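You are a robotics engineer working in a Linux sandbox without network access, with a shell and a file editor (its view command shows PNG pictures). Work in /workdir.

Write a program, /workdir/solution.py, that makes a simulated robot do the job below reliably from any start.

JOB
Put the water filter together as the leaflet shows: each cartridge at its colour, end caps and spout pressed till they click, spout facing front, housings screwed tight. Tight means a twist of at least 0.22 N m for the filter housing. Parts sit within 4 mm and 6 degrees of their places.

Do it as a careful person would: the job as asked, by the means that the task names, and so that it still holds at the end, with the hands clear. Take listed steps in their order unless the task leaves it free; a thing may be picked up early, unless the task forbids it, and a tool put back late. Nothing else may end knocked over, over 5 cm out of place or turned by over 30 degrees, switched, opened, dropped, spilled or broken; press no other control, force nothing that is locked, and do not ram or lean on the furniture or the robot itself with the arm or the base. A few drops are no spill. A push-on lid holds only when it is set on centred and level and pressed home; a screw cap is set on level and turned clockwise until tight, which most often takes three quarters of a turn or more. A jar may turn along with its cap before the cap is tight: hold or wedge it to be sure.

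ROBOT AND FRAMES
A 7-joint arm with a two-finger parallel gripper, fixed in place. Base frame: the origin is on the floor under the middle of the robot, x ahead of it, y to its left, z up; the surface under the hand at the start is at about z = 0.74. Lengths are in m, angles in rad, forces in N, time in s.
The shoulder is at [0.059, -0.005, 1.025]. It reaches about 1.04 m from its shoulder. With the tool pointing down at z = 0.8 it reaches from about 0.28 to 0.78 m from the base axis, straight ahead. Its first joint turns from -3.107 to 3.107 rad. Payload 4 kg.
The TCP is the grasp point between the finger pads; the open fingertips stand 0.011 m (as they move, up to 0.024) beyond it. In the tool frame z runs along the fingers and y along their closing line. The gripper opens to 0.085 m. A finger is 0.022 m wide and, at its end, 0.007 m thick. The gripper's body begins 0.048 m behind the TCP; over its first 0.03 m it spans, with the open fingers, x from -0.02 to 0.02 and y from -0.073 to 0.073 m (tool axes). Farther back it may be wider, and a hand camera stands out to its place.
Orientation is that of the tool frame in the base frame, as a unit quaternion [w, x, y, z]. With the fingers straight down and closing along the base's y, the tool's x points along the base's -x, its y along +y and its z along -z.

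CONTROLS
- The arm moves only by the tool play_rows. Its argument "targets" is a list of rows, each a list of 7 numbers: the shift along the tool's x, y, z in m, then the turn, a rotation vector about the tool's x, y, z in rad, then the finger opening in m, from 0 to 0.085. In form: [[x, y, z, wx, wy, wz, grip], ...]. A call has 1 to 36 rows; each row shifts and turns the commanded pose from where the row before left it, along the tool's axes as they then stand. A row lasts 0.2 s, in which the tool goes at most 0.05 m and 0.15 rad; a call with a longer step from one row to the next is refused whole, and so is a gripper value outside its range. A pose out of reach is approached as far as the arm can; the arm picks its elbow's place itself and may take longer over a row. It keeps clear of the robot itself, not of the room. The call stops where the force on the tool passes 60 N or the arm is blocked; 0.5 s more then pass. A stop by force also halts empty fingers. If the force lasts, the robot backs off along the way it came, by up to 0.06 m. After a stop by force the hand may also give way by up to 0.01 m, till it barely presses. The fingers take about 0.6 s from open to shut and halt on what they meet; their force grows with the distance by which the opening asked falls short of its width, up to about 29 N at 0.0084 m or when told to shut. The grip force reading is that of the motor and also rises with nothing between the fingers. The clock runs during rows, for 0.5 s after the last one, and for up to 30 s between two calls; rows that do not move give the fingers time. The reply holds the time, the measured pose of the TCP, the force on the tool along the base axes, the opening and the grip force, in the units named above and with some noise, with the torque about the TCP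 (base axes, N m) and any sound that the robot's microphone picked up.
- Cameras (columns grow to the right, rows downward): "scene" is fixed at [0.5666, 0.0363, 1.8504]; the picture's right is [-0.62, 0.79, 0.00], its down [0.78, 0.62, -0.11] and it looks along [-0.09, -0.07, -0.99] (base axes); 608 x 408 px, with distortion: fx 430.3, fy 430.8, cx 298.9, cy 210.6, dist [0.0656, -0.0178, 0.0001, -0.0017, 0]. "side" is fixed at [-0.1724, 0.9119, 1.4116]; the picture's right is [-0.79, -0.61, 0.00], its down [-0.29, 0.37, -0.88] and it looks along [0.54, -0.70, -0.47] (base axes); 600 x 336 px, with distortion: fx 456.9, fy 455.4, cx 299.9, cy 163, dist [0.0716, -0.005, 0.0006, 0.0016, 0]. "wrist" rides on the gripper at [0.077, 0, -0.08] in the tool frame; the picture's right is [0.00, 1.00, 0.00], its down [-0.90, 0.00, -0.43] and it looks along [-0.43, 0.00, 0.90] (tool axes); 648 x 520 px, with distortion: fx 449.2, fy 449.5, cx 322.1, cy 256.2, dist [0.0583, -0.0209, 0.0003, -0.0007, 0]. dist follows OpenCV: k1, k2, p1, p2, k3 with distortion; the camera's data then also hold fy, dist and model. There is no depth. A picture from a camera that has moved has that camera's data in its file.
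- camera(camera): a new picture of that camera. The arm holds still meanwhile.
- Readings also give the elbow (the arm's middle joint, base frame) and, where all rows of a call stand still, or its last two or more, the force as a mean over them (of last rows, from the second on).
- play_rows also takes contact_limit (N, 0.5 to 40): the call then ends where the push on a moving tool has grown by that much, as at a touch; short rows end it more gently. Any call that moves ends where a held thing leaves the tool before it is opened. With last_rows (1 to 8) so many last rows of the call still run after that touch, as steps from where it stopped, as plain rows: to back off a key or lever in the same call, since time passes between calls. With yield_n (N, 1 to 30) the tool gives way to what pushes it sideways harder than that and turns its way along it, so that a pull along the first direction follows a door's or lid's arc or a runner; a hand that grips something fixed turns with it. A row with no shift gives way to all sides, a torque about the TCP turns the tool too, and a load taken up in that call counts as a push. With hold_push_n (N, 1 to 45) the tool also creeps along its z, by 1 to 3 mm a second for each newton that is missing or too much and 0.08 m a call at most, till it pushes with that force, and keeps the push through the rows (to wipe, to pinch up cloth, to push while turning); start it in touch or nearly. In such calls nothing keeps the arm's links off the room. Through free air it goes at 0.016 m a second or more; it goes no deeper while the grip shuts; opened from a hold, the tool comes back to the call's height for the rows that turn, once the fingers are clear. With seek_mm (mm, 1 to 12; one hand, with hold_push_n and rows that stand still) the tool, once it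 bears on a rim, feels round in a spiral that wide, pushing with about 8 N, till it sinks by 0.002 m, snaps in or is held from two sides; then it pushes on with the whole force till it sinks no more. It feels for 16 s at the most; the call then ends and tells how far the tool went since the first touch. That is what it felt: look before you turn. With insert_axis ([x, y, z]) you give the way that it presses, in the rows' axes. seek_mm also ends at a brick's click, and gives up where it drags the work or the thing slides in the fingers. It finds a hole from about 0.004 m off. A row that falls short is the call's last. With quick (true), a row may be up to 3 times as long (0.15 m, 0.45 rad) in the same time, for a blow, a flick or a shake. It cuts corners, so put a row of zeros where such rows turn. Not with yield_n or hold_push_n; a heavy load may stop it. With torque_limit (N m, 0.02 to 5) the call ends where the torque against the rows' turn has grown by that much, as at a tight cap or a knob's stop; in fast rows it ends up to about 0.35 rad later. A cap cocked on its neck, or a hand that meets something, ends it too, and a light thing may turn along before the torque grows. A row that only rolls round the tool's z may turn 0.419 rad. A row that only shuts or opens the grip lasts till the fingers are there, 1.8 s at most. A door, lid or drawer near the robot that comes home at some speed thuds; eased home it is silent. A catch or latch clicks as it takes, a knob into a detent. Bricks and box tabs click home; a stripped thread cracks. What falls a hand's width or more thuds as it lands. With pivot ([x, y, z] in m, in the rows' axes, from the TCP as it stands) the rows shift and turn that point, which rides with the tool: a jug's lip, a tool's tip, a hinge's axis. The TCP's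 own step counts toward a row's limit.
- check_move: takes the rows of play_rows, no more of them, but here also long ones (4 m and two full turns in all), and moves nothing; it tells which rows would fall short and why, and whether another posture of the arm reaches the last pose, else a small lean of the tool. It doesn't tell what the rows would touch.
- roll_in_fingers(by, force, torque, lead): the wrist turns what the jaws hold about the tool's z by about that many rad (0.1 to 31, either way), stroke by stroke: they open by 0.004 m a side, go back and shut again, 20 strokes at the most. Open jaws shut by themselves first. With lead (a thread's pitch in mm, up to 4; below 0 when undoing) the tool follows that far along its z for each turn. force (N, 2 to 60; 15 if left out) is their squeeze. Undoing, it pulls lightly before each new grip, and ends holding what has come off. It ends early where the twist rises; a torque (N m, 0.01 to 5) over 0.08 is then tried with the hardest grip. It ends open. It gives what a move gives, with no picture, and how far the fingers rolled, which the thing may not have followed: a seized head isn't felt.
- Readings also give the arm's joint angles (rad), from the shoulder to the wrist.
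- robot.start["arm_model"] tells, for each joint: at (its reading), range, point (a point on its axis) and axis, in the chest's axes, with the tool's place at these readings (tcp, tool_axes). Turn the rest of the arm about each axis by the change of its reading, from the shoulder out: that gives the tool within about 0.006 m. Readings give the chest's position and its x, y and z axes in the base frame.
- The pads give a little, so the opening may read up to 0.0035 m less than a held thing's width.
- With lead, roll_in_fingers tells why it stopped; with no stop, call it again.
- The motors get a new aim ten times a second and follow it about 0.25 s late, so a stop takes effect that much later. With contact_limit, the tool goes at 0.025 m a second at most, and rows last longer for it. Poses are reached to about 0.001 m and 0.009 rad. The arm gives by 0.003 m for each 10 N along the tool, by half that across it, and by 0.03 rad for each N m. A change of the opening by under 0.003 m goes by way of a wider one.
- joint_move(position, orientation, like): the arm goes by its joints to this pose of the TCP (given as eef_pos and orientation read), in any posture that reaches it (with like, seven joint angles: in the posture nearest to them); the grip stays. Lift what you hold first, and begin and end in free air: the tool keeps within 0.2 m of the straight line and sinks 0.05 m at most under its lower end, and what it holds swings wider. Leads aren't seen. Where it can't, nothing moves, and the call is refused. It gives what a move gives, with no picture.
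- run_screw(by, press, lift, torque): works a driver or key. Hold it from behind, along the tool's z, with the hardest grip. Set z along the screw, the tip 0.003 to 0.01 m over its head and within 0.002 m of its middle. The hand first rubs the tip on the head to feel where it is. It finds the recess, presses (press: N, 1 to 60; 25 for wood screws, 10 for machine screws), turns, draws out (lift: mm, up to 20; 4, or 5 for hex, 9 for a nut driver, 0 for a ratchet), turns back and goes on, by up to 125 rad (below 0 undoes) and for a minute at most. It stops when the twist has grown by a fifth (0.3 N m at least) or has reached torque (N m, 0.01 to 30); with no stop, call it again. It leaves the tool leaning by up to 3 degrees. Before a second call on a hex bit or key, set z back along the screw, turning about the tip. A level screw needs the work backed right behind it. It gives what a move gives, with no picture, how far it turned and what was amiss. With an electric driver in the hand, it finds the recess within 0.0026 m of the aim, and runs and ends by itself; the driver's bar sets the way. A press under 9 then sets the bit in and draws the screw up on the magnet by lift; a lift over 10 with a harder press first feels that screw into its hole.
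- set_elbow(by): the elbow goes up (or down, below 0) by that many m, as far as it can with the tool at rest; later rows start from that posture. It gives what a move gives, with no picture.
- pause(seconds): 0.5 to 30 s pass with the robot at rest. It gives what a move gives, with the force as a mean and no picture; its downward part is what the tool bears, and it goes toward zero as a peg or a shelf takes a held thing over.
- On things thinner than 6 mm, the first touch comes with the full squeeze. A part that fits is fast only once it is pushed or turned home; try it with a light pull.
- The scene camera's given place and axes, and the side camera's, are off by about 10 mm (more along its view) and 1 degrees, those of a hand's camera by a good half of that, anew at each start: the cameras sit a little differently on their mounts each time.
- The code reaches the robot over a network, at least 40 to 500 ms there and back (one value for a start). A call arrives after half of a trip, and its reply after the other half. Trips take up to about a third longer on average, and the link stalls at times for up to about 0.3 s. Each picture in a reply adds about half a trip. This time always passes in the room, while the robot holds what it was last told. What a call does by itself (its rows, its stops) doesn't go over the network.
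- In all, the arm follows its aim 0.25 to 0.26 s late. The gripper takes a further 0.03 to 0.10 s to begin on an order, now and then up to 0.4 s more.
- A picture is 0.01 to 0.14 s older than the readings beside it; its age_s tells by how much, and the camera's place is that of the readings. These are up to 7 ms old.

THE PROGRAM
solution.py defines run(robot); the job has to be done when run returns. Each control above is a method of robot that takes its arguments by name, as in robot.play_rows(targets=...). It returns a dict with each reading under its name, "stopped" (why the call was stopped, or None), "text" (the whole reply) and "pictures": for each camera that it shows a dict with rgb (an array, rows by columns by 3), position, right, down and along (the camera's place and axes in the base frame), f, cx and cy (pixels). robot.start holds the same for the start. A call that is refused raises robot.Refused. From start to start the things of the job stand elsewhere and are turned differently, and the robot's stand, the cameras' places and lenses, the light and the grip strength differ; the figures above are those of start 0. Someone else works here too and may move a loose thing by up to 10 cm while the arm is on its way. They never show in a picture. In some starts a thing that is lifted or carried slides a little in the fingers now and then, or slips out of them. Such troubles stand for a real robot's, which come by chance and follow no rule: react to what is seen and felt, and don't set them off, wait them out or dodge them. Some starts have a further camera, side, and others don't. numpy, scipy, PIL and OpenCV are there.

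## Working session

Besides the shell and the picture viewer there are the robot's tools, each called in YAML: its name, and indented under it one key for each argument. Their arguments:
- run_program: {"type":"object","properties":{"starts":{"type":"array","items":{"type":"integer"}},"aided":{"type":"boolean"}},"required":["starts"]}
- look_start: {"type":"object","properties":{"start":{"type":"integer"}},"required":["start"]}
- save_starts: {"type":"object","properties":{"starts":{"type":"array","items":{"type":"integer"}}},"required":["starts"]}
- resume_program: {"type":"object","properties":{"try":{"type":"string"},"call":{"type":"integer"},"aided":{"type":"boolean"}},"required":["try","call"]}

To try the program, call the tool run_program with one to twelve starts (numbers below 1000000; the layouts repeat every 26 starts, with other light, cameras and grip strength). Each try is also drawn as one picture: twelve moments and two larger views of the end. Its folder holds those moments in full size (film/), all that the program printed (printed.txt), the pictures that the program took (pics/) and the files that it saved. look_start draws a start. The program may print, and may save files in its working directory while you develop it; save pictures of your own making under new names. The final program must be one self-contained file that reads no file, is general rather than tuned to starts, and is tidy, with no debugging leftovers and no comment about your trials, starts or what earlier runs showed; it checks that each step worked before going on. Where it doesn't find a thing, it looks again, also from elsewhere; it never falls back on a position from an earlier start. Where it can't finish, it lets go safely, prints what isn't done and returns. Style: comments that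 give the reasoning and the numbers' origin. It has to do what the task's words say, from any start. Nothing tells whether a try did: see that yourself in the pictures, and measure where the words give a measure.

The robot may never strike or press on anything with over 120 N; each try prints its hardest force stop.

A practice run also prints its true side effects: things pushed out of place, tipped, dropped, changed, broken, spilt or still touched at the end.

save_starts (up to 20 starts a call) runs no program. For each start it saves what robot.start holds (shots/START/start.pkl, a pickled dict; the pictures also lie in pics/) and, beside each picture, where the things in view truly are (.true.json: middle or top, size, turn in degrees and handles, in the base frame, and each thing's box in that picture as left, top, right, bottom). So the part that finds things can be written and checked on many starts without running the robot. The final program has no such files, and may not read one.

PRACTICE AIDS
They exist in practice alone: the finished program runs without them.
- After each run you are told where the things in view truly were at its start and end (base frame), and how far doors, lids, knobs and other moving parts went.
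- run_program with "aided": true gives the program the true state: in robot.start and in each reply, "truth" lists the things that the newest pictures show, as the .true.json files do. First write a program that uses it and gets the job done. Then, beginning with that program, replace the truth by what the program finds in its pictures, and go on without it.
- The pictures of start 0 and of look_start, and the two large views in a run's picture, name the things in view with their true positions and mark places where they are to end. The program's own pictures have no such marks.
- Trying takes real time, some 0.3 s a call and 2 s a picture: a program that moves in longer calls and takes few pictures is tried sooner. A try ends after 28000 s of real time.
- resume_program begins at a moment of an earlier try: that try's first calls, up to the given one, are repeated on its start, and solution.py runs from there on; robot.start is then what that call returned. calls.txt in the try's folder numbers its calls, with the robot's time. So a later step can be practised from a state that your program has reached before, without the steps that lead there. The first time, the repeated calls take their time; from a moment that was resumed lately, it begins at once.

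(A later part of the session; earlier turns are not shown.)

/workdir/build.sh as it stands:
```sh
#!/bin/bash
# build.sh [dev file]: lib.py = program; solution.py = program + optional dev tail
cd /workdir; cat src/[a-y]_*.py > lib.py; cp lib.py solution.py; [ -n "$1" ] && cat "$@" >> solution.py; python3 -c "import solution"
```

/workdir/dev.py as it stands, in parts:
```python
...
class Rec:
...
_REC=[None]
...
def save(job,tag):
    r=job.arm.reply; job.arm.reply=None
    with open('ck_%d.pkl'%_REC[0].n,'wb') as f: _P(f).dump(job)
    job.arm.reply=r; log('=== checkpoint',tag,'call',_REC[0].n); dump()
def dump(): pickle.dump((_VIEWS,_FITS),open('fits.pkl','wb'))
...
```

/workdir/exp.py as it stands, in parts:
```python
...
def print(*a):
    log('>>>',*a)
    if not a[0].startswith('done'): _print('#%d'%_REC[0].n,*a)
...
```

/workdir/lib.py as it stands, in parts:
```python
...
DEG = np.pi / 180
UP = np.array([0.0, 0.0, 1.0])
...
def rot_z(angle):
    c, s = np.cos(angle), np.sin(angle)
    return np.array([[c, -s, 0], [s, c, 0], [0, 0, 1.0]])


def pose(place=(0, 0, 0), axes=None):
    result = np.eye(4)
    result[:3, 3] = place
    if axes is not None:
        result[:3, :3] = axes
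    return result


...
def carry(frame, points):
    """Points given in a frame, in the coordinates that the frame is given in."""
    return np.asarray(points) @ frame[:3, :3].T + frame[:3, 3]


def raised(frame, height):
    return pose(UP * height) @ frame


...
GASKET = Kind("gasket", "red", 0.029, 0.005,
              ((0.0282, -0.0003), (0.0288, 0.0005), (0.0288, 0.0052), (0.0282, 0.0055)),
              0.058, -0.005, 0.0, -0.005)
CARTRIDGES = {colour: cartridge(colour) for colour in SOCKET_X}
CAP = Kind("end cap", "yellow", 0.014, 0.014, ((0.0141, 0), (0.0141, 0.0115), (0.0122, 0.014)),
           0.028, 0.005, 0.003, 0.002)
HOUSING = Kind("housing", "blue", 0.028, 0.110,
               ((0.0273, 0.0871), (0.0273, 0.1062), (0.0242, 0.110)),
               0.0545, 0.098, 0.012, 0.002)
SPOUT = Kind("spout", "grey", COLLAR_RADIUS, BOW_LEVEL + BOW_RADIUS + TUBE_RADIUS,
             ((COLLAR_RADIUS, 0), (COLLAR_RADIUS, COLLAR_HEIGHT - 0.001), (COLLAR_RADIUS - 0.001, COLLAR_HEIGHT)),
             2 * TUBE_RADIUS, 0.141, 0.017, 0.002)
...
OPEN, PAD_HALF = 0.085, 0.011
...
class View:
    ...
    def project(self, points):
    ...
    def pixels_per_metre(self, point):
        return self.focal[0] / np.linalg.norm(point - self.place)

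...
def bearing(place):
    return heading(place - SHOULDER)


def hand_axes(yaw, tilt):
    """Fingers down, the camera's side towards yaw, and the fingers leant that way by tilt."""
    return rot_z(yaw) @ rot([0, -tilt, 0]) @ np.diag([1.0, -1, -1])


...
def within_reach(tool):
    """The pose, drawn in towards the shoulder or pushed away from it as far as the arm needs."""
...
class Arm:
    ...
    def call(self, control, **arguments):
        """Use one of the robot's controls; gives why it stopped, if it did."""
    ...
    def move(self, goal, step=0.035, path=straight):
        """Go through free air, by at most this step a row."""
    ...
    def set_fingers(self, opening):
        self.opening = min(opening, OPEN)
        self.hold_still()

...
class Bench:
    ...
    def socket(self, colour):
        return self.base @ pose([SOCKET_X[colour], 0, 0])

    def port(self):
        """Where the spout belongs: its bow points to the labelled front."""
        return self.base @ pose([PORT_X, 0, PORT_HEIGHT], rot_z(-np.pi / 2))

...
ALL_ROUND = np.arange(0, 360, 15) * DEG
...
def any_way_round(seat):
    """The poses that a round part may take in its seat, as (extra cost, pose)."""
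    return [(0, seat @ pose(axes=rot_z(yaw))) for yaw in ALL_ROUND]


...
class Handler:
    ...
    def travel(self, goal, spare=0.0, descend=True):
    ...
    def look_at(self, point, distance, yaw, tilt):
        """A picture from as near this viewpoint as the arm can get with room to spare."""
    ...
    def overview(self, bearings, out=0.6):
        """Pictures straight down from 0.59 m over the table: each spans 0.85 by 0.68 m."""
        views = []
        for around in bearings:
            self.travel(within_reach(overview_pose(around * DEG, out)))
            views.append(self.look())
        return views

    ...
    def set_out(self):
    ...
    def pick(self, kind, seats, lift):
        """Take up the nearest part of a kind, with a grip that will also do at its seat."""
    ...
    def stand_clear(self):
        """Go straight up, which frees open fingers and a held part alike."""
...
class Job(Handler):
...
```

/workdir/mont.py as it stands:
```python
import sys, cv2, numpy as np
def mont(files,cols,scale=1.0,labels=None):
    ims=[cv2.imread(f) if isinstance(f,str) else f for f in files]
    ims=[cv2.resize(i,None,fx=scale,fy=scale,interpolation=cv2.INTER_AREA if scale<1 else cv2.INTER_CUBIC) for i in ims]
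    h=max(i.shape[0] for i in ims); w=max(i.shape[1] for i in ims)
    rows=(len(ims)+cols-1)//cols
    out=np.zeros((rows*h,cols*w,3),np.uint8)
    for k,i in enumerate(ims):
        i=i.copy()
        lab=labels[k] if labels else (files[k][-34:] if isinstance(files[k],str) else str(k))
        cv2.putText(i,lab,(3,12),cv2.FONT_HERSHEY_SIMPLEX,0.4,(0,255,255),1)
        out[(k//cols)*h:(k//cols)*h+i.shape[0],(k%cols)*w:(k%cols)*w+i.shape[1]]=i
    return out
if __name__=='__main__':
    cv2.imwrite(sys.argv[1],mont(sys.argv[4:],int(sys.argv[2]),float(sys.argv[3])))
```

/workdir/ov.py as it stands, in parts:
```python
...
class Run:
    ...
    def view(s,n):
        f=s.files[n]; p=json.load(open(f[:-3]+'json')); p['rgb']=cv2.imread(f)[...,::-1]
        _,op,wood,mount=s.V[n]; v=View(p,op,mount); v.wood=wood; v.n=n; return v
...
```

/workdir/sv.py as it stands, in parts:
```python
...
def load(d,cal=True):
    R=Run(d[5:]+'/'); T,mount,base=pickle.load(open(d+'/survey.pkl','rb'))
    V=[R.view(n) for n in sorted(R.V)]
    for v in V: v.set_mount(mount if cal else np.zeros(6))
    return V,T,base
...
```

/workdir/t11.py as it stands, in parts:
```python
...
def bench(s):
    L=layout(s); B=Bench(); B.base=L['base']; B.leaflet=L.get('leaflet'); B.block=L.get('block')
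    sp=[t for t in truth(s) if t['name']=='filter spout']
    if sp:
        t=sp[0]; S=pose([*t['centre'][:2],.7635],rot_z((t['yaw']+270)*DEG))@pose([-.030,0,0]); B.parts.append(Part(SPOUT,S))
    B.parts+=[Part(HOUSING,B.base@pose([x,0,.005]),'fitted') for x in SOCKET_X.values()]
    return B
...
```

View /workdir/v/a.png

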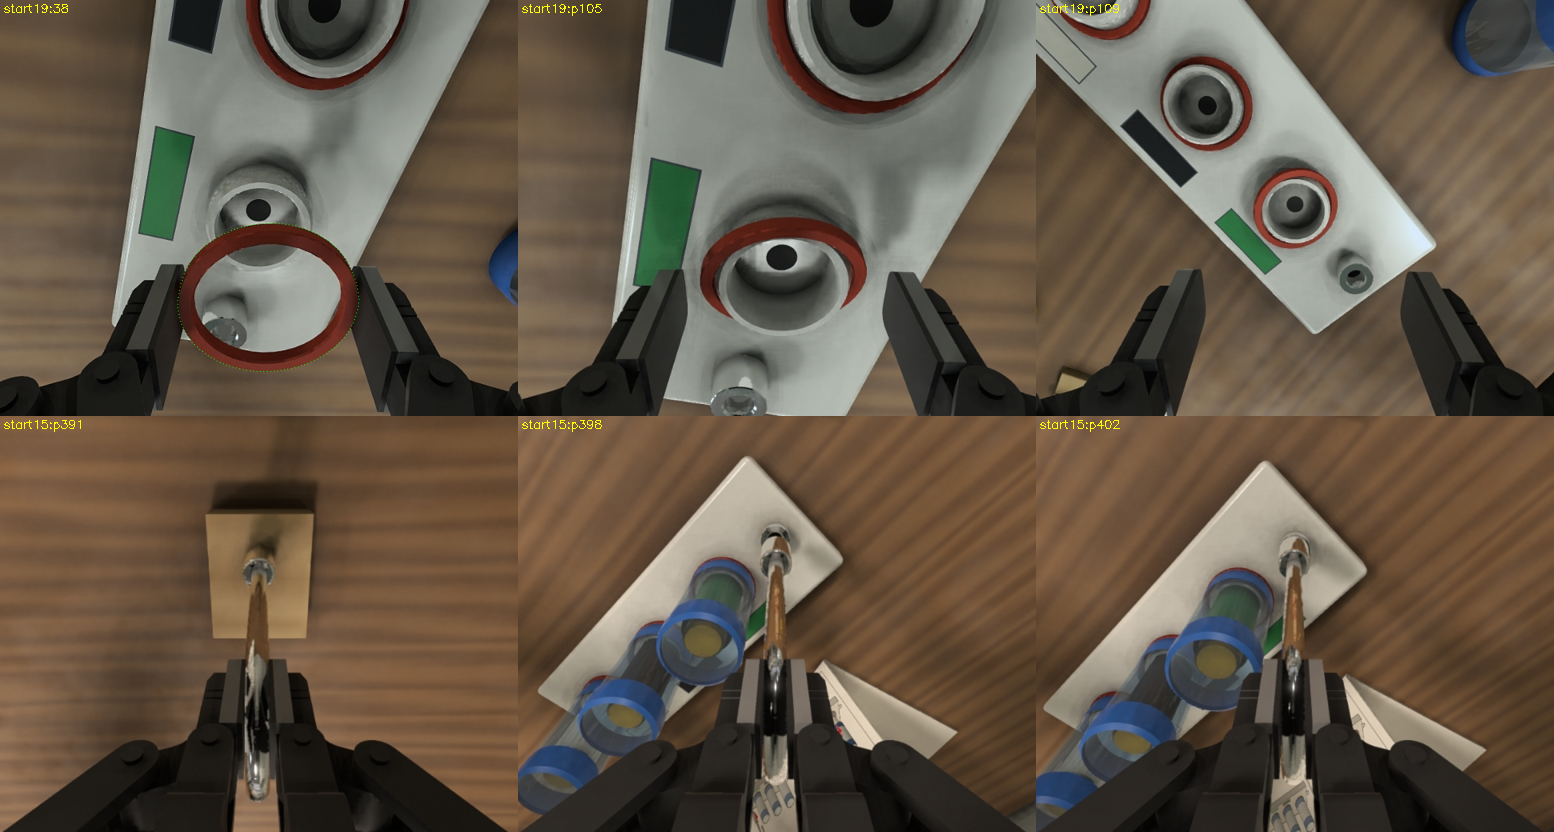

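```bash
cd /workdir
cat > exp_look.py <<'E'
# make tumbled parts on purpose and photograph them from three sides
def run(robot):
    rec=_REC[0]=Rec(robot); job=Job(rec); arm,bench=job.arm,job.bench; out=[]
    rng=np.random.default_rng(int(abs(robot.start['truth'][0]['centre'][0])*1e4))
    try:
        job.set_out()
        for kind in (CAP,CARTRIDGES['white'],CAP,HOUSING,GASKET,CARTRIDGES['black'],CAP,HOUSING,GASKET,CARTRIDGES['green'],SPOUT):
            try:
                seats=[(0,bench.port()@pose(axes=rot_z(y))) for y in ALL_ROUND] if kind is SPOUT else any_way_round(bench.socket('black'))
                job.pick(kind,seats,.03)
                at=carry(bench.base,[rng.uniform(-.2,.2),rng.uniform(-.16,.16),0]); at[0]=np.clip(at[0],.42,.65); at[2]=.98 if kind in(HOUSING,SPOUT) else .92
                tool=pose(at+UP*(.08 if kind is SPOUT else 0),hand_axes(bearing(at)+rng.uniform(-1,1),rng.uniform(.1,.7)))
                job.travel(within_reach(tool)); arm.set_fingers(OPEN); bench.parts.remove(job.part); job.part=None
                arm.call('pause',seconds=3); arm.move(within_reach(raised(arm.ordered,.1)))
            except Trouble as t: print('x',kind.name,t); job.stand_clear()
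        views=job.overview([55,35,18,0,-18,-35,-55],.55)
        T=rec.camera(camera='scene')['truth']; seen={}
        for v in range(1): pass
        for t in T:
            if any(w in t['name'] for w in('cartridge','gasket','housing','spout')) and not any(w in t['name'] for w in('rest','block')):
                try: vs=[job.look_at(np.array(t['centre']),.3,y*DEG,ti*DEG) for y,ti in((-65,0),(0,25),(65,0))]
                except Trouble as e: print('x',e); continue
                out.append((t,[v.n for v in vs]))
        pickle.dump(dict(things=out,overviews=[v.n for v in views],truth=T),open('tumbled.pkl','wb')); save(job,'end')
    except Exception:
        import traceback; print(traceback.format_exc()[-600:])
    finally: dump()
E
./build.sh dev.py exp_look.py; python3 -c "
import json;print(json.load(open('shots/0/pics/000_scene.true.json')) if 0 else '')"; ls shots/0/pics; python3 -c "
import json,glob;d=json.load(open(glob.glob('shots/0/pics/*scene*.true.json')[0]));print(str(d)[:500])"
```

```text
000_scene.json
000_scene.png
000_scene.true.json
000_side.json
000_side.png
000_side.true.json
000_wrist.json
000_wrist.png
000_wrist.true.json
{'time_s': 0.0, 'things': [{'name': 'water filter base', 'centre': [0.431, 0.007, 0.763], 'size': [0.34, 0.12, 0.046], 'yaw': -8.0, 'tilt': 0, 'foot_top_z': [0.74, 0.786], 'box': [244, 149, 366, 271]}, {'name': 'housing gasket', 'centre': [0.427, 0.345, 0.758], 'size': [0.058, 0.058, 0.005], 'yaw': -70.0, 'tilt': 0, 'foot_top_z': [0.756, 0.761], 'box': [405, 277, 429, 300]}, {'name': 'sediment cartridge', 'centre': [0.681, 0.256, 0.786], 'size': [0.036, 0.036, 0.093], 'yaw': -94.0, 'tilt': 0, 'f
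```

run_program:
  starts: [20,21,23,25]
  aided: true

```text
start 20: the program ran to its end; ended at 551 s after 289 calls; force stops 0; side effects: filter housing was dropped, not set down; filter spout was dropped, not set down; filter housing was dropped, not set down; picture: runs/020_start20/film.png
truly, at the start (base frame, m): water filter base middle [0.522, -0.054, 0.763], turned -1.0 degrees; housing gasket middle [0.454, 0.3, 0.758], turned -96.0 degrees; sediment cartridge middle [0.789, 0.152, 0.786], turned -78.0 degrees; housing gasket middle [0.445, 0.216, 0.758], turned -96.0 degrees; carbon cartridge middle [0.787, 0.345, 0.786], turned -82.0 degrees; housing gasket middle [0.436, 0.131, 0.758], turned -96.0 degrees; mineral cartridge middle [0.703, 0.225, 0.786], turned -95.0 degrees; cartridge end cap middle [0.531, 0.367, 0.747], turned 166.0 degrees; filter housing middle [0.597, -0.191, 0.795], turned -80.0 degrees; cartridge end cap middle [0.548, 0.243, 0.747], turned -79.0 degrees; filter housing middle [0.483, -0.369, 0.795], turned -115.0 degrees; cartridge end cap middle [0.631, 0.084, 0.747], turned -127.0 degrees; filter housing middle [0.653, -0.334, 0.795], turned -73.0 degrees; filter spout middle [0.54, -0.498, 0.831], turned -111.0 degrees; spout block middle [0.554, -0.503, 0.752], turned -111.0 degrees; water filter leaflet middle [0.862, -0.139, 0.873], turned -103.0 degrees
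truly, at the end (base frame, m): water filter base middle [0.522, -0.054, 0.763], turned -1.0 degrees; housing gasket middle [0.454, 0.3, 0.758], turned -96.0 degrees; sediment cartridge middle [0.613, -0.148, 0.758], turned 80.0 degrees; housing gasket middle [0.445, 0.216, 0.758], turned -96.0 degrees; carbon cartridge middle [0.689, 0.052, 0.786], turned -44.0 degrees; housing gasket middle [0.436, 0.131, 0.758], turned -96.0 degrees; mineral cartridge middle [0.601, -0.01, 0.786], turned 110.0 degrees; cartridge end cap middle [0.531, 0.367, 0.747], turned 166.0 degrees; filter housing middle [0.576, 0.058, 0.767], turned -103.0 degrees; cartridge end cap middle [0.548, 0.243, 0.747], turned -79.0 degrees; filter housing middle [0.752, -0.01, 0.768], turned -11.0 degrees; cartridge end cap middle [0.632, 0.085, 0.747], turned -130.0 degrees; filter housing middle [0.653, -0.334, 0.795], turned -73.0 degrees; filter spout middle [0.385, -0.098, 0.76], turned 39.0 degrees; gasket rest middle [0.445, 0.216, 0.748], turned -96.0 degrees
x end cap the hand can't get at the end cap
x end cap the hand can't get at the end cap
x gasket the hand can't get at the gasket
x end cap the hand can't get at the end cap
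x gasket the hand can't get at the gasket

start 21: the program ran to its end; ended at 635 s after 297 calls; force stops 0; side effects: none; picture: runs/020_start21/film.png
truly, at the start (base frame, m): water filter base middle [0.55, 0.071, 0.763], turned -4.0 degrees; housing gasket middle [0.468, 0.462, 0.758], turned -109.0 degrees; sediment cartridge middle [0.718, 0.278, 0.786], turned -119.0 degrees; housing gasket middle [0.44, 0.382, 0.758], turned -109.0 degrees; carbon cartridge middle [0.806, 0.489, 0.786], turned -173.0 degrees; housing gasket middle [0.412, 0.301, 0.758], turned -109.0 degrees; mineral cartridge middle [0.732, 0.204, 0.786], turned -158.0 degrees; cartridge end cap middle [0.694, 0.46, 0.747], turned 125.0 degrees; filter housing middle [0.457, -0.152, 0.795], turned -109.0 degrees; cartridge end cap middle [0.576, 0.351, 0.747], turned -123.0 degrees; filter housing middle [0.468, -0.289, 0.795], turned -107.0 degrees; cartridge end cap middle [0.652, 0.253, 0.747], turned -110.0 degrees; filter housing middle [0.634, -0.188, 0.795], turned -83.0 degrees; filter spout middle [0.777, -0.223, 0.831], turned -56.0 degrees; gasket rest middle [0.44, 0.382, 0.748], turned -109.0 degrees
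truly, at the end (base frame, m): water filter base middle [0.55, 0.071, 0.763], turned -4.0 degrees; housing gasket middle [0.468, 0.462, 0.758], turned -109.0 degrees; sediment cartridge middle [0.448, 0.173, 0.772], turned 20.0 degrees; housing gasket middle [0.44, 0.382, 0.758], turned -109.0 degrees; carbon cartridge middle [0.667, 0.19, 0.758], turned -3.0 degrees; housing gasket middle [0.412, 0.301, 0.758], turned -109.0 degrees; mineral cartridge middle [0.599, 0.268, 0.758], turned 44.0 degrees; cartridge end cap middle [0.694, 0.46, 0.747], turned 125.0 degrees; filter housing middle [0.613, -0.098, 0.768], turned 119.0 degrees; cartridge end cap middle [0.576, 0.351, 0.747], turned -123.0 degrees; filter housing middle [0.696, 0.328, 0.768], turned -23.0 degrees; cartridge end cap middle [0.654, 0.255, 0.747], turned -112.0 degrees; filter housing middle [0.635, -0.19, 0.795], turned -82.0 degrees; filter spout middle [0.58, 0.005, 0.763], turned 94.0 degrees; water filter leaflet middle [0.912, 0.149, 0.873], turned -84.0 degrees; spout block middle [0.789, -0.215, 0.752], turned -56.0 degrees
x end cap the hand can't get at the end cap
x end cap the hand can't get at the end cap
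x gasket the hand can't get at the gasket
x end cap the hand can't get at the end cap
x gasket the hand can't get at the gasket

start 23: the program ran to its end; ended at 582 s after 296 calls; force stops 0; side effects: filter mineral was dropped, not set down; filter carbon was dropped, not set down; filter housing was dropped, not set down; filter spout was dropped, not set down; picture: runs/020_start23/film.png
truly, at the start (base frame, m): water filter base middle [0.531, 0.064, 0.763], turned -8.0 degrees; housing gasket middle [0.457, 0.453, 0.758], turned -116.0 degrees; sediment cartridge middle [0.704, 0.353, 0.786], turned 105.0 degrees; housing gasket middle [0.42, 0.377, 0.758], turned -116.0 degrees; carbon cartridge middle [0.745, 0.427, 0.786], turned -118.0 degrees; housing gasket middle [0.383, 0.3, 0.758], turned -116.0 degrees; mineral cartridge middle [0.629, 0.224, 0.786], turned -75.0 degrees; cartridge end cap middle [0.592, 0.458, 0.747], turned 97.0 degrees; filter housing middle [0.493, -0.14, 0.795], turned 21.0 degrees; cartridge end cap middle [0.653, 0.425, 0.747], turned -127.0 degrees; filter housing middle [0.39, -0.21, 0.795], turned -103.0 degrees; cartridge end cap middle [0.609, 0.339, 0.747], turned -74.0 degrees; filter housing middle [0.582, -0.112, 0.795], turned -101.0 degrees; filter spout middle [0.752, -0.239, 0.831], turned -77.0 degrees; spout block middle [0.767, -0.235, 0.752], turned -77.0 degrees
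truly, at the end (base frame, m): water filter base middle [0.531, 0.064, 0.763], turned -8.0 degrees; housing gasket middle [0.457, 0.453, 0.758], turned -116.0 degrees; sediment cartridge middle [0.64, -0.327, 0.758], turned -56.0 degrees; housing gasket middle [0.42, 0.377, 0.758], turned -116.0 degrees; carbon cartridge middle [0.489, 0.21, 0.786], turned -114.0 degrees; housing gasket middle [0.383, 0.3, 0.758], turned -116.0 degrees; mineral cartridge middle [0.504, -0.028, 0.758], turned 58.0 degrees; cartridge end cap middle [0.592, 0.458, 0.747], turned 97.0 degrees; filter housing middle [0.607, -0.062, 0.768], turned -105.0 degrees; cartridge end cap middle [0.653, 0.425, 0.747], turned -127.0 degrees; filter housing middle [0.671, 0.042, 0.823], turned -24.0 degrees; cartridge end cap middle [0.609, 0.339, 0.747], turned -74.0 degrees; filter housing middle [0.583, -0.113, 0.795], turned -101.0 degrees; filter spout middle [0.605, 0.077, 0.772], turned -10.0 degrees; water filter leaflet middle [0.888, 0.146, 0.873], turned -97.0 degrees; gasket rest middle [0.42, 0.377, 0.748], turned -116.0 degrees
x end cap the hand can't get at the end cap
x end cap the hand can't get at the end cap
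x gasket the hand can't get at the gasket
x end cap the hand can't get at the end cap
x gasket the hand can't get at the gasket

start 25: the program ran to its end; ended at 583 s after 285 calls; force stops 0; side effects: filter sediment on the floor; filter carbon was dropped, not set down; filter spout was dropped, not set down; filter housing was dropped, not set down; picture: runs/020_start25/film.png
truly, at the start (base frame, m): water filter base middle [0.507, -0.083, 0.763], turned 2.0 degrees; housing gasket middle [0.485, 0.42, 0.758], turned -103.0 degrees; sediment cartridge middle [0.699, 0.286, 0.786], turned -102.0 degrees; housing gasket middle [0.466, 0.337, 0.758], turned -103.0 degrees; carbon cartridge middle [0.692, 0.377, 0.786], turned -59.0 degrees; housing gasket middle [0.447, 0.255, 0.758], turned -103.0 degrees; mineral cartridge middle [0.687, 0.124, 0.786], turned 109.0 degrees; cartridge end cap middle [0.645, 0.32, 0.747], turned -97.0 degrees; filter housing middle [0.49, -0.239, 0.795], turned -64.0 degrees; cartridge end cap middle [0.677, 0.2, 0.747], turned 59.0 degrees; filter housing middle [0.393, -0.332, 0.795], turned -122.0 degrees; cartridge end cap middle [0.492, 0.144, 0.747], turned -85.0 degrees; filter housing middle [0.627, -0.269, 0.795], turned 113.0 degrees; filter spout middle [0.664, -0.407, 0.831], turned -88.0 degrees; water filter leaflet middle [0.837, -0.081, 0.873], turned -88.0 degrees
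truly, at the end (base frame, m): water filter base middle [0.507, -0.083, 0.763], turned 2.0 degrees; housing gasket middle [0.485, 0.42, 0.758], turned -103.0 degrees; sediment cartridge middle [-0.419, 0.027, 0.018], turned 117.0 degrees; housing gasket middle [0.466, 0.337, 0.758], turned -103.0 degrees; carbon cartridge middle [0.434, -0.21, 0.786], turned -124.0 degrees; housing gasket middle [0.447, 0.255, 0.758], turned -103.0 degrees; mineral cartridge middle [0.597, -0.235, 0.758], turned -46.0 degrees; cartridge end cap middle [0.645, 0.32, 0.747], turned -97.0 degrees; filter housing middle [0.475, -0.19, 0.782], turned 27.0 degrees; cartridge end cap middle [0.677, 0.2, 0.747], turned 59.0 degrees; filter housing middle [0.705, -0.227, 0.768], turned -157.0 degrees; cartridge end cap middle [0.492, 0.144, 0.747], turned -85.0 degrees; filter housing middle [0.627, -0.27, 0.795], turned 113.0 degrees; filter spout middle [0.368, 0.04, 0.748], turned -168.0 degrees; gasket rest middle [0.466, 0.337, 0.748], turned -103.0 degrees
x end cap the hand can't get at the end cap
x end cap the hand can't get at the end cap
x gasket the hand can't get at the gasket
x end cap the hand can't get at the end cap
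x gasket the hand can't get at the gasket
x there is no place to look from
```

```bash
cd /workdir; ls runs | tail -5; ls runs/020_start20 | head
python3 - <<'E'
s=open('/workdir/exp_look.py').read()
s=s.replace("for kind in (CAP,CARTRIDGES['white'],CAP,HOUSING,GASKET,CARTRIDGES['black'],CAP,HOUSING,GASKET,CARTRIDGES['green'],SPOUT):","for kind in (CAP,GASKET,CAP,GASKET,CAP,GASKET):")
s=s.replace("any_way_round(bench.socket('black'))","any_way_round(raised(bench.socket('black'),.05))")
s=s.replace("else .92","else .88").replace("rng.uniform(.1,.7)","(rng.uniform(.1,.5) if kind is GASKET else rng.uniform(-.5,-.2) if rng.random()<.5 else 1.1)")
s=s.replace("rng.uniform(-.16,.16)","rng.uniform(-.1,.1)").replace("('cartridge','gasket','housing','spout')","('cap','gasket')")
open('/workdir/exp_look2.py','w').write(s)
E
./build.sh dev.py exp_look2.py && python3 -c "import solution"
```

```text
019_start8
020_start20
020_start21
020_start23
020_start25
calls.txt
ck_289.pkl
film
film.png
fits.pkl
log.txt
pics
printed.txt
solution.py
tumbled.pkl
```

run_program:
  starts: [20,21,23,25]
  aided: true

```text
start 20: the program ran to its end; ended at 372 s after 200 calls; force stops 0; side effects: none; picture: runs/021_start20/film.png
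truly, at the start (base frame, m): water filter base middle [0.522, -0.054, 0.763], turned -1.0 degrees; housing gasket middle [0.454, 0.3, 0.758], turned -96.0 degrees; sediment cartridge middle [0.789, 0.152, 0.786], turned -78.0 degrees; housing gasket middle [0.445, 0.216, 0.758], turned -96.0 degrees; carbon cartridge middle [0.787, 0.345, 0.786], turned -82.0 degrees; housing gasket middle [0.436, 0.131, 0.758], turned -96.0 degrees; mineral cartridge middle [0.703, 0.225, 0.786], turned -95.0 degrees; cartridge end cap middle [0.531, 0.367, 0.747], turned 166.0 degrees; filter housing middle [0.597, -0.191, 0.795], turned -80.0 degrees; cartridge end cap middle [0.548, 0.243, 0.747], turned -79.0 degrees; filter housing middle [0.483, -0.369, 0.795], turned -115.0 degrees; cartridge end cap middle [0.631, 0.084, 0.747], turned -127.0 degrees; filter housing middle [0.653, -0.334, 0.795], turned -73.0 degrees; filter spout middle [0.54, -0.498, 0.831], turned -111.0 degrees; spout block middle [0.554, -0.503, 0.752], turned -111.0 degrees; water filter leaflet middle [0.862, -0.139, 0.873], turned -103.0 degrees
truly, at the end (base frame, m): water filter base middle [0.522, -0.054, 0.763], turned -1.0 degrees; housing gasket middle [0.467, 0.012, 0.765], turned -164.0 degrees; sediment cartridge middle [0.789, 0.152, 0.786], turned -78.0 degrees; housing gasket middle [0.477, -0.143, 0.742], turned -104.0 degrees; carbon cartridge middle [0.787, 0.345, 0.786], turned -82.0 degrees; housing gasket middle [0.562, -0.12, 0.765], turned -25.0 degrees; mineral cartridge middle [0.703, 0.225, 0.786], turned -95.0 degrees; cartridge end cap middle [0.633, -0.096, 0.775], turned 56.0 degrees; filter housing middle [0.597, -0.191, 0.795], turned -80.0 degrees; cartridge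 end cap middle [0.631, -0.074, 0.781], turned -174.0 degrees; filter housing middle [0.483, -0.369, 0.795], turned -115.0 degrees; cartridge end cap middle [0.603, -0.055, 0.775], turned 105.0 degrees; filter housing middle [0.653, -0.334, 0.795], turned -73.0 degrees; filter spout middle [0.54, -0.498, 0.831], turned -111.0 degrees; water filter leaflet middle [0.862, -0.139, 0.873], turned -103.0 degrees; gasket rest middle [0.445, 0.216, 0.748], turned -96.0 degrees

start 21: the program ran to its end; ended at 491 s after 244 calls; force stops 0; side effects: none; picture: runs/021_start21/film.png
truly, at the start (base frame, m): water filter base middle [0.55, 0.071, 0.763], turned -4.0 degrees; housing gasket middle [0.468, 0.462, 0.758], turned -109.0 degrees; sediment cartridge middle [0.718, 0.278, 0.786], turned -119.0 degrees; housing gasket middle [0.44, 0.382, 0.758], turned -109.0 degrees; carbon cartridge middle [0.806, 0.489, 0.786], turned -173.0 degrees; housing gasket middle [0.412, 0.301, 0.758], turned -109.0 degrees; mineral cartridge middle [0.732, 0.204, 0.786], turned -158.0 degrees; cartridge end cap middle [0.694, 0.46, 0.747], turned 125.0 degrees; filter housing middle [0.457, -0.152, 0.795], turned -109.0 degrees; cartridge end cap middle [0.576, 0.351, 0.747], turned -123.0 degrees; filter housing middle [0.468, -0.289, 0.795], turned -107.0 degrees; cartridge end cap middle [0.652, 0.253, 0.747], turned -110.0 degrees; filter housing middle [0.634, -0.188, 0.795], turned -83.0 degrees; filter spout middle [0.777, -0.223, 0.831], turned -56.0 degrees; gasket rest middle [0.44, 0.382, 0.748], turned -109.0 degrees
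truly, at the end (base frame, m): water filter base middle [0.55, 0.071, 0.763], turned -4.0 degrees; housing gasket middle [0.48, 0.056, 0.781], turned -68.0 degrees; sediment cartridge middle [0.718, 0.278, 0.786], turned -119.0 degrees; housing gasket middle [0.656, 0.156, 0.742], turned 178.0 degrees; carbon cartridge middle [0.806, 0.489, 0.786], turned -173.0 degrees; housing gasket middle [0.439, 0.148, 0.762], turned -50.0 degrees; mineral cartridge middle [0.732, 0.204, 0.786], turned -158.0 degrees; cartridge end cap middle [0.685, -0.049, 0.747], turned -32.0 degrees; filter housing middle [0.457, -0.152, 0.795], turned -109.0 degrees; cartridge end cap middle [0.488, 0.091, 0.775], turned -120.0 degrees; filter housing middle [0.468, -0.289, 0.795], turned -107.0 degrees; cartridge end cap middle [0.703, 0.152, 0.753], turned -144.0 degrees; filter housing middle [0.634, -0.188, 0.795], turned -83.0 degrees; filter spout middle [0.777, -0.223, 0.831], turned -56.0 degrees; water filter leaflet middle [0.912, 0.149, 0.873], turned -84.0 degrees; gasket rest middle [0.44, 0.382, 0.748], turned -109.0 degrees
x a pose was out of the arm's reach
x a pose was out of the arm's reach
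x a pose was out of the arm's reach

start 23: the program ran to its end; ended at 413 s after 224 calls; force stops 0; side effects: none; picture: runs/021_start23/film.png
truly, at the start (base frame, m): water filter base middle [0.531, 0.064, 0.763], turned -8.0 degrees; housing gasket middle [0.457, 0.453, 0.758], turned -116.0 degrees; sediment cartridge middle [0.704, 0.353, 0.786], turned 105.0 degrees; housing gasket middle [0.42, 0.377, 0.758], turned -116.0 degrees; carbon cartridge middle [0.745, 0.427, 0.786], turned -118.0 degrees; housing gasket middle [0.383, 0.3, 0.758], turned -116.0 degrees; mineral cartridge middle [0.629, 0.224, 0.786], turned -75.0 degrees; cartridge end cap middle [0.592, 0.458, 0.747], turned 97.0 degrees; filter housing middle [0.493, -0.14, 0.795], turned 21.0 degrees; cartridge end cap middle [0.653, 0.425, 0.747], turned -127.0 degrees; filter housing middle [0.39, -0.21, 0.795], turned -103.0 degrees; cartridge end cap middle [0.609, 0.339, 0.747], turned -74.0 degrees; filter housing middle [0.582, -0.112, 0.795], turned -101.0 degrees; filter spout middle [0.752, -0.239, 0.831], turned -77.0 degrees; spout block middle [0.767, -0.235, 0.752], turned -77.0 degrees
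truly, at the end (base frame, m): water filter base middle [0.531, 0.064, 0.763], turned -8.0 degrees; housing gasket middle [0.423, 0.014, 0.766], turned -156.0 degrees; sediment cartridge middle [0.704, 0.353, 0.786], turned 105.0 degrees; housing gasket middle [0.484, 0.165, 0.742], turned -74.0 degrees; carbon cartridge middle [0.745, 0.427, 0.786], turned -118.0 degrees; housing gasket middle [0.6, 0.457, 0.742], turned -164.0 degrees; mineral cartridge middle [0.629, 0.224, 0.786], turned -75.0 degrees; cartridge end cap middle [0.559, -0.015, 0.747], turned -64.0 degrees; filter housing middle [0.493, -0.14, 0.795], turned 21.0 degrees; cartridge end cap middle [0.653, 0.425, 0.747], turned -127.0 degrees; filter housing middle [0.39, -0.21, 0.795], turned -103.0 degrees; cartridge end cap middle [0.487, 0.036, 0.775], turned -148.0 degrees; filter housing middle [0.582, -0.112, 0.795], turned -101.0 degrees; filter spout middle [0.752, -0.239, 0.831], turned -77.0 degrees; gasket rest middle [0.42, 0.377, 0.748], turned -116.0 degrees; water filter leaflet middle [0.888, 0.146, 0.873], turned -97.0 degrees
x gasket a pose was out of the arm's reach
x end cap the fingers closed to 57 mm on the end cap
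x a pose was out of the arm's reach
x a pose was out of the arm's reach
x a pose was out of the arm's reach
x a pose was out of the arm's reach
x a pose was out of the arm's reach

start 25: the program ran to its end; ended at 516 s after 261 calls; force stops 0; side effects: none; picture: runs/021_start25/film.png
truly, at the start (base frame, m): water filter base middle [0.507, -0.083, 0.763], turned 2.0 degrees; housing gasket middle [0.485, 0.42, 0.758], turned -103.0 degrees; sediment cartridge middle [0.699, 0.286, 0.786], turned -102.0 degrees; housing gasket middle [0.466, 0.337, 0.758], turned -103.0 degrees; carbon cartridge middle [0.692, 0.377, 0.786], turned -59.0 degrees; housing gasket middle [0.447, 0.255, 0.758], turned -103.0 degrees; mineral cartridge middle [0.687, 0.124, 0.786], turned 109.0 degrees; cartridge end cap middle [0.645, 0.32, 0.747], turned -97.0 degrees; filter housing middle [0.49, -0.239, 0.795], turned -64.0 degrees; cartridge end cap middle [0.677, 0.2, 0.747], turned 59.0 degrees; filter housing middle [0.393, -0.332, 0.795], turned -122.0 degrees; cartridge end cap middle [0.492, 0.144, 0.747], turned -85.0 degrees; filter housing middle [0.627, -0.269, 0.795], turned 113.0 degrees; filter spout middle [0.664, -0.407, 0.831], turned -88.0 degrees; water filter leaflet middle [0.837, -0.081, 0.873], turned -88.0 degrees
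truly, at the end (base frame, m): water filter base middle [0.507, -0.083, 0.763], turned 2.0 degrees; housing gasket middle [0.473, -0.034, 0.77], turned -101.0 degrees; sediment cartridge middle [0.699, 0.286, 0.786], turned -102.0 degrees; housing gasket middle [0.461, -0.114, 0.78], turned -99.0 degrees; carbon cartridge middle [0.692, 0.377, 0.786], turned -59.0 degrees; housing gasket middle [0.658, -0.117, 0.77], turned -167.0 degrees; mineral cartridge middle [0.687, 0.124, 0.786], turned 109.0 degrees; cartridge end cap middle [0.606, -0.11, 0.775], turned -85.0 degrees; filter housing middle [0.49, -0.239, 0.795], turned -64.0 degrees; cartridge end cap middle [0.48, -0.159, 0.753], turned -104.0 degrees; filter housing middle [0.393, -0.332, 0.795], turned -122.0 degrees; cartridge end cap middle [0.449, -0.074, 0.775], turned -156.0 degrees; filter housing middle [0.627, -0.269, 0.795], turned 113.0 degrees; filter spout middle [0.664, -0.407, 0.831], turned -88.0 degrees; water filter leaflet middle [0.837, -0.081, 0.873], turned -88.0 degrees; gasket rest middle [0.466, 0.337, 0.748], turned -103.0 degrees
x a pose was out of the arm's reach
x a pose was out of the arm's reach
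x a pose was out of the arm's reach
```

```bash
cd /workdir
for d in runs/021_start2{1,3,5}; do grep "out of reach" $d/log.txt | grep -v set_elbow | head -3 | sed 's/ F=.* j=/ j=/; s/, /,/g; s/out of reach,approached as far as the arm can//' | cut -c1-230; done
cat > tu.py <<'E'
from ov import *
def cases(pattern='02[01]'):
    for d in sorted(glob.glob(f'runs/{pattern}_start*')):
        T=pickle.load(open(d+'/tumbled.pkl','rb')); R=Run(d[5:]+'/')
        for t,ns in T['things']: yield d[5:],R,t,ns,T
if __name__=='__main__':
    ims=[];lab=[]
    for d,R,t,ns,T in cases():
        c=np.array(t['centre']); moved=t['tilt']>5 or (('cap' in t['name'] and abs(c[2]-.747)>.002))
        if not moved: continue
        v=R.view(ns[0]); p=v.project(c).astype(int); h=int(v.pixels_per_metre(c)*(max(t['size'])*.62+.012))
        im=cv2.copyMakeBorder(v.rgb[...,::-1].astype(np.uint8),h,h,h,h,0)[p[1]:p[1]+2*h,p[0]:p[0]+2*h]
        ims.append(cv2.resize(im,(200,200))); lab.append('%d %s t%d'%(len(ims)-1,d[2]+d[9:],t['tilt']))
    cv2.imwrite('v/a.png',mont(ims,8,1,lab)); print(len(ims))
E
python3 tu.py
```

```text
#191 374.2  move<travel<look_at 20 p=[649.8,181.2,934.4] j=[-0.2,1.4,-2.0,1.2,-1.6,-1.8,3.1] : row 12 (row 12: joint 7 at its end (1 is at the shoulder); short by 0.005 m and 0.087 rad)
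#218 431.8  move<travel<look_at 20 p=[685.2,-23.4,939.6] j=[-0.5,1.4,-2.0,1.1,-1.5,-1.8,3.1] : row 12 (row 12: joint 7 at its end (1 is at the shoulder); short by 0.005 m and 0.087 rad)
#244 490.5  move<travel<look_at 23 p=[684.1,167.9,946.5] j=[-0.2,1.4,-1.9,1.1,-1.6,-1.7,3.1] : row 11 (row 11: joint 7 at its end (1 is at the shoulder); short by 0.003 m and 0.07 rad)
#55 119.7  move<travel 18 p=[641.5,56.7,879.0] j=[-0.5,1.5,-1.9,1.4,-1.6,-1.7,3.1] : row 16 (row 16: joint 7 at its end (1 is at the shoulder); short by 0.004 m and 0.017 rad)
#199 358.8  move<travel<look_at 2 p=[481.4,216.2,932.3] j=[3.0,-1.4,1.1,1.6,-1.7,-2.0,3.1] : row 1 (row 1: joint 6,7 at its end (1 is at the shoulder); short by 0.004 m and 0.035 rad)
#200 362.6  move<travel<look_at 30 p=[541.4,317.3,937.0] j=[3.1,-1.1,1.5,1.4,-1.9,-1.5,2.4] : row 15 (row 15: joint 1 at its end (1 is at the shoulder); short by 0.015 m and 0.087 rad)
#223 431.9  move<travel<look_at 20 p=[662.3,-90.3,962.3] j=[-0.7,1.4,-2.0,1.2,-1.6,-1.9,3.1] : row 12 (row 12: joint 7 at its end (1 is at the shoulder); short by 0.004 m and 0.087 rad)
#234 457.4  move<travel<look_at 20 p=[616.9,-78.3,965.9] j=[-0.6,1.4,-2.2,1.3,-1.5,-2.0,3.1] : row 14 (row 14: joint 6,7 at its end (1 is at the shoulder); short by 0.005 m and 0.07 rad)
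#246 484.6  move<travel<look_at 2 p=[513.7,-120.3,943.5] j=[-0.9,1.4,-2.1,1.6,-1.8,-2.0,3.1] : row 1 (row 1: joint 6,7 at its end (1 is at the shoulder); short by 0.004 m and 0.035 rad)
31
```

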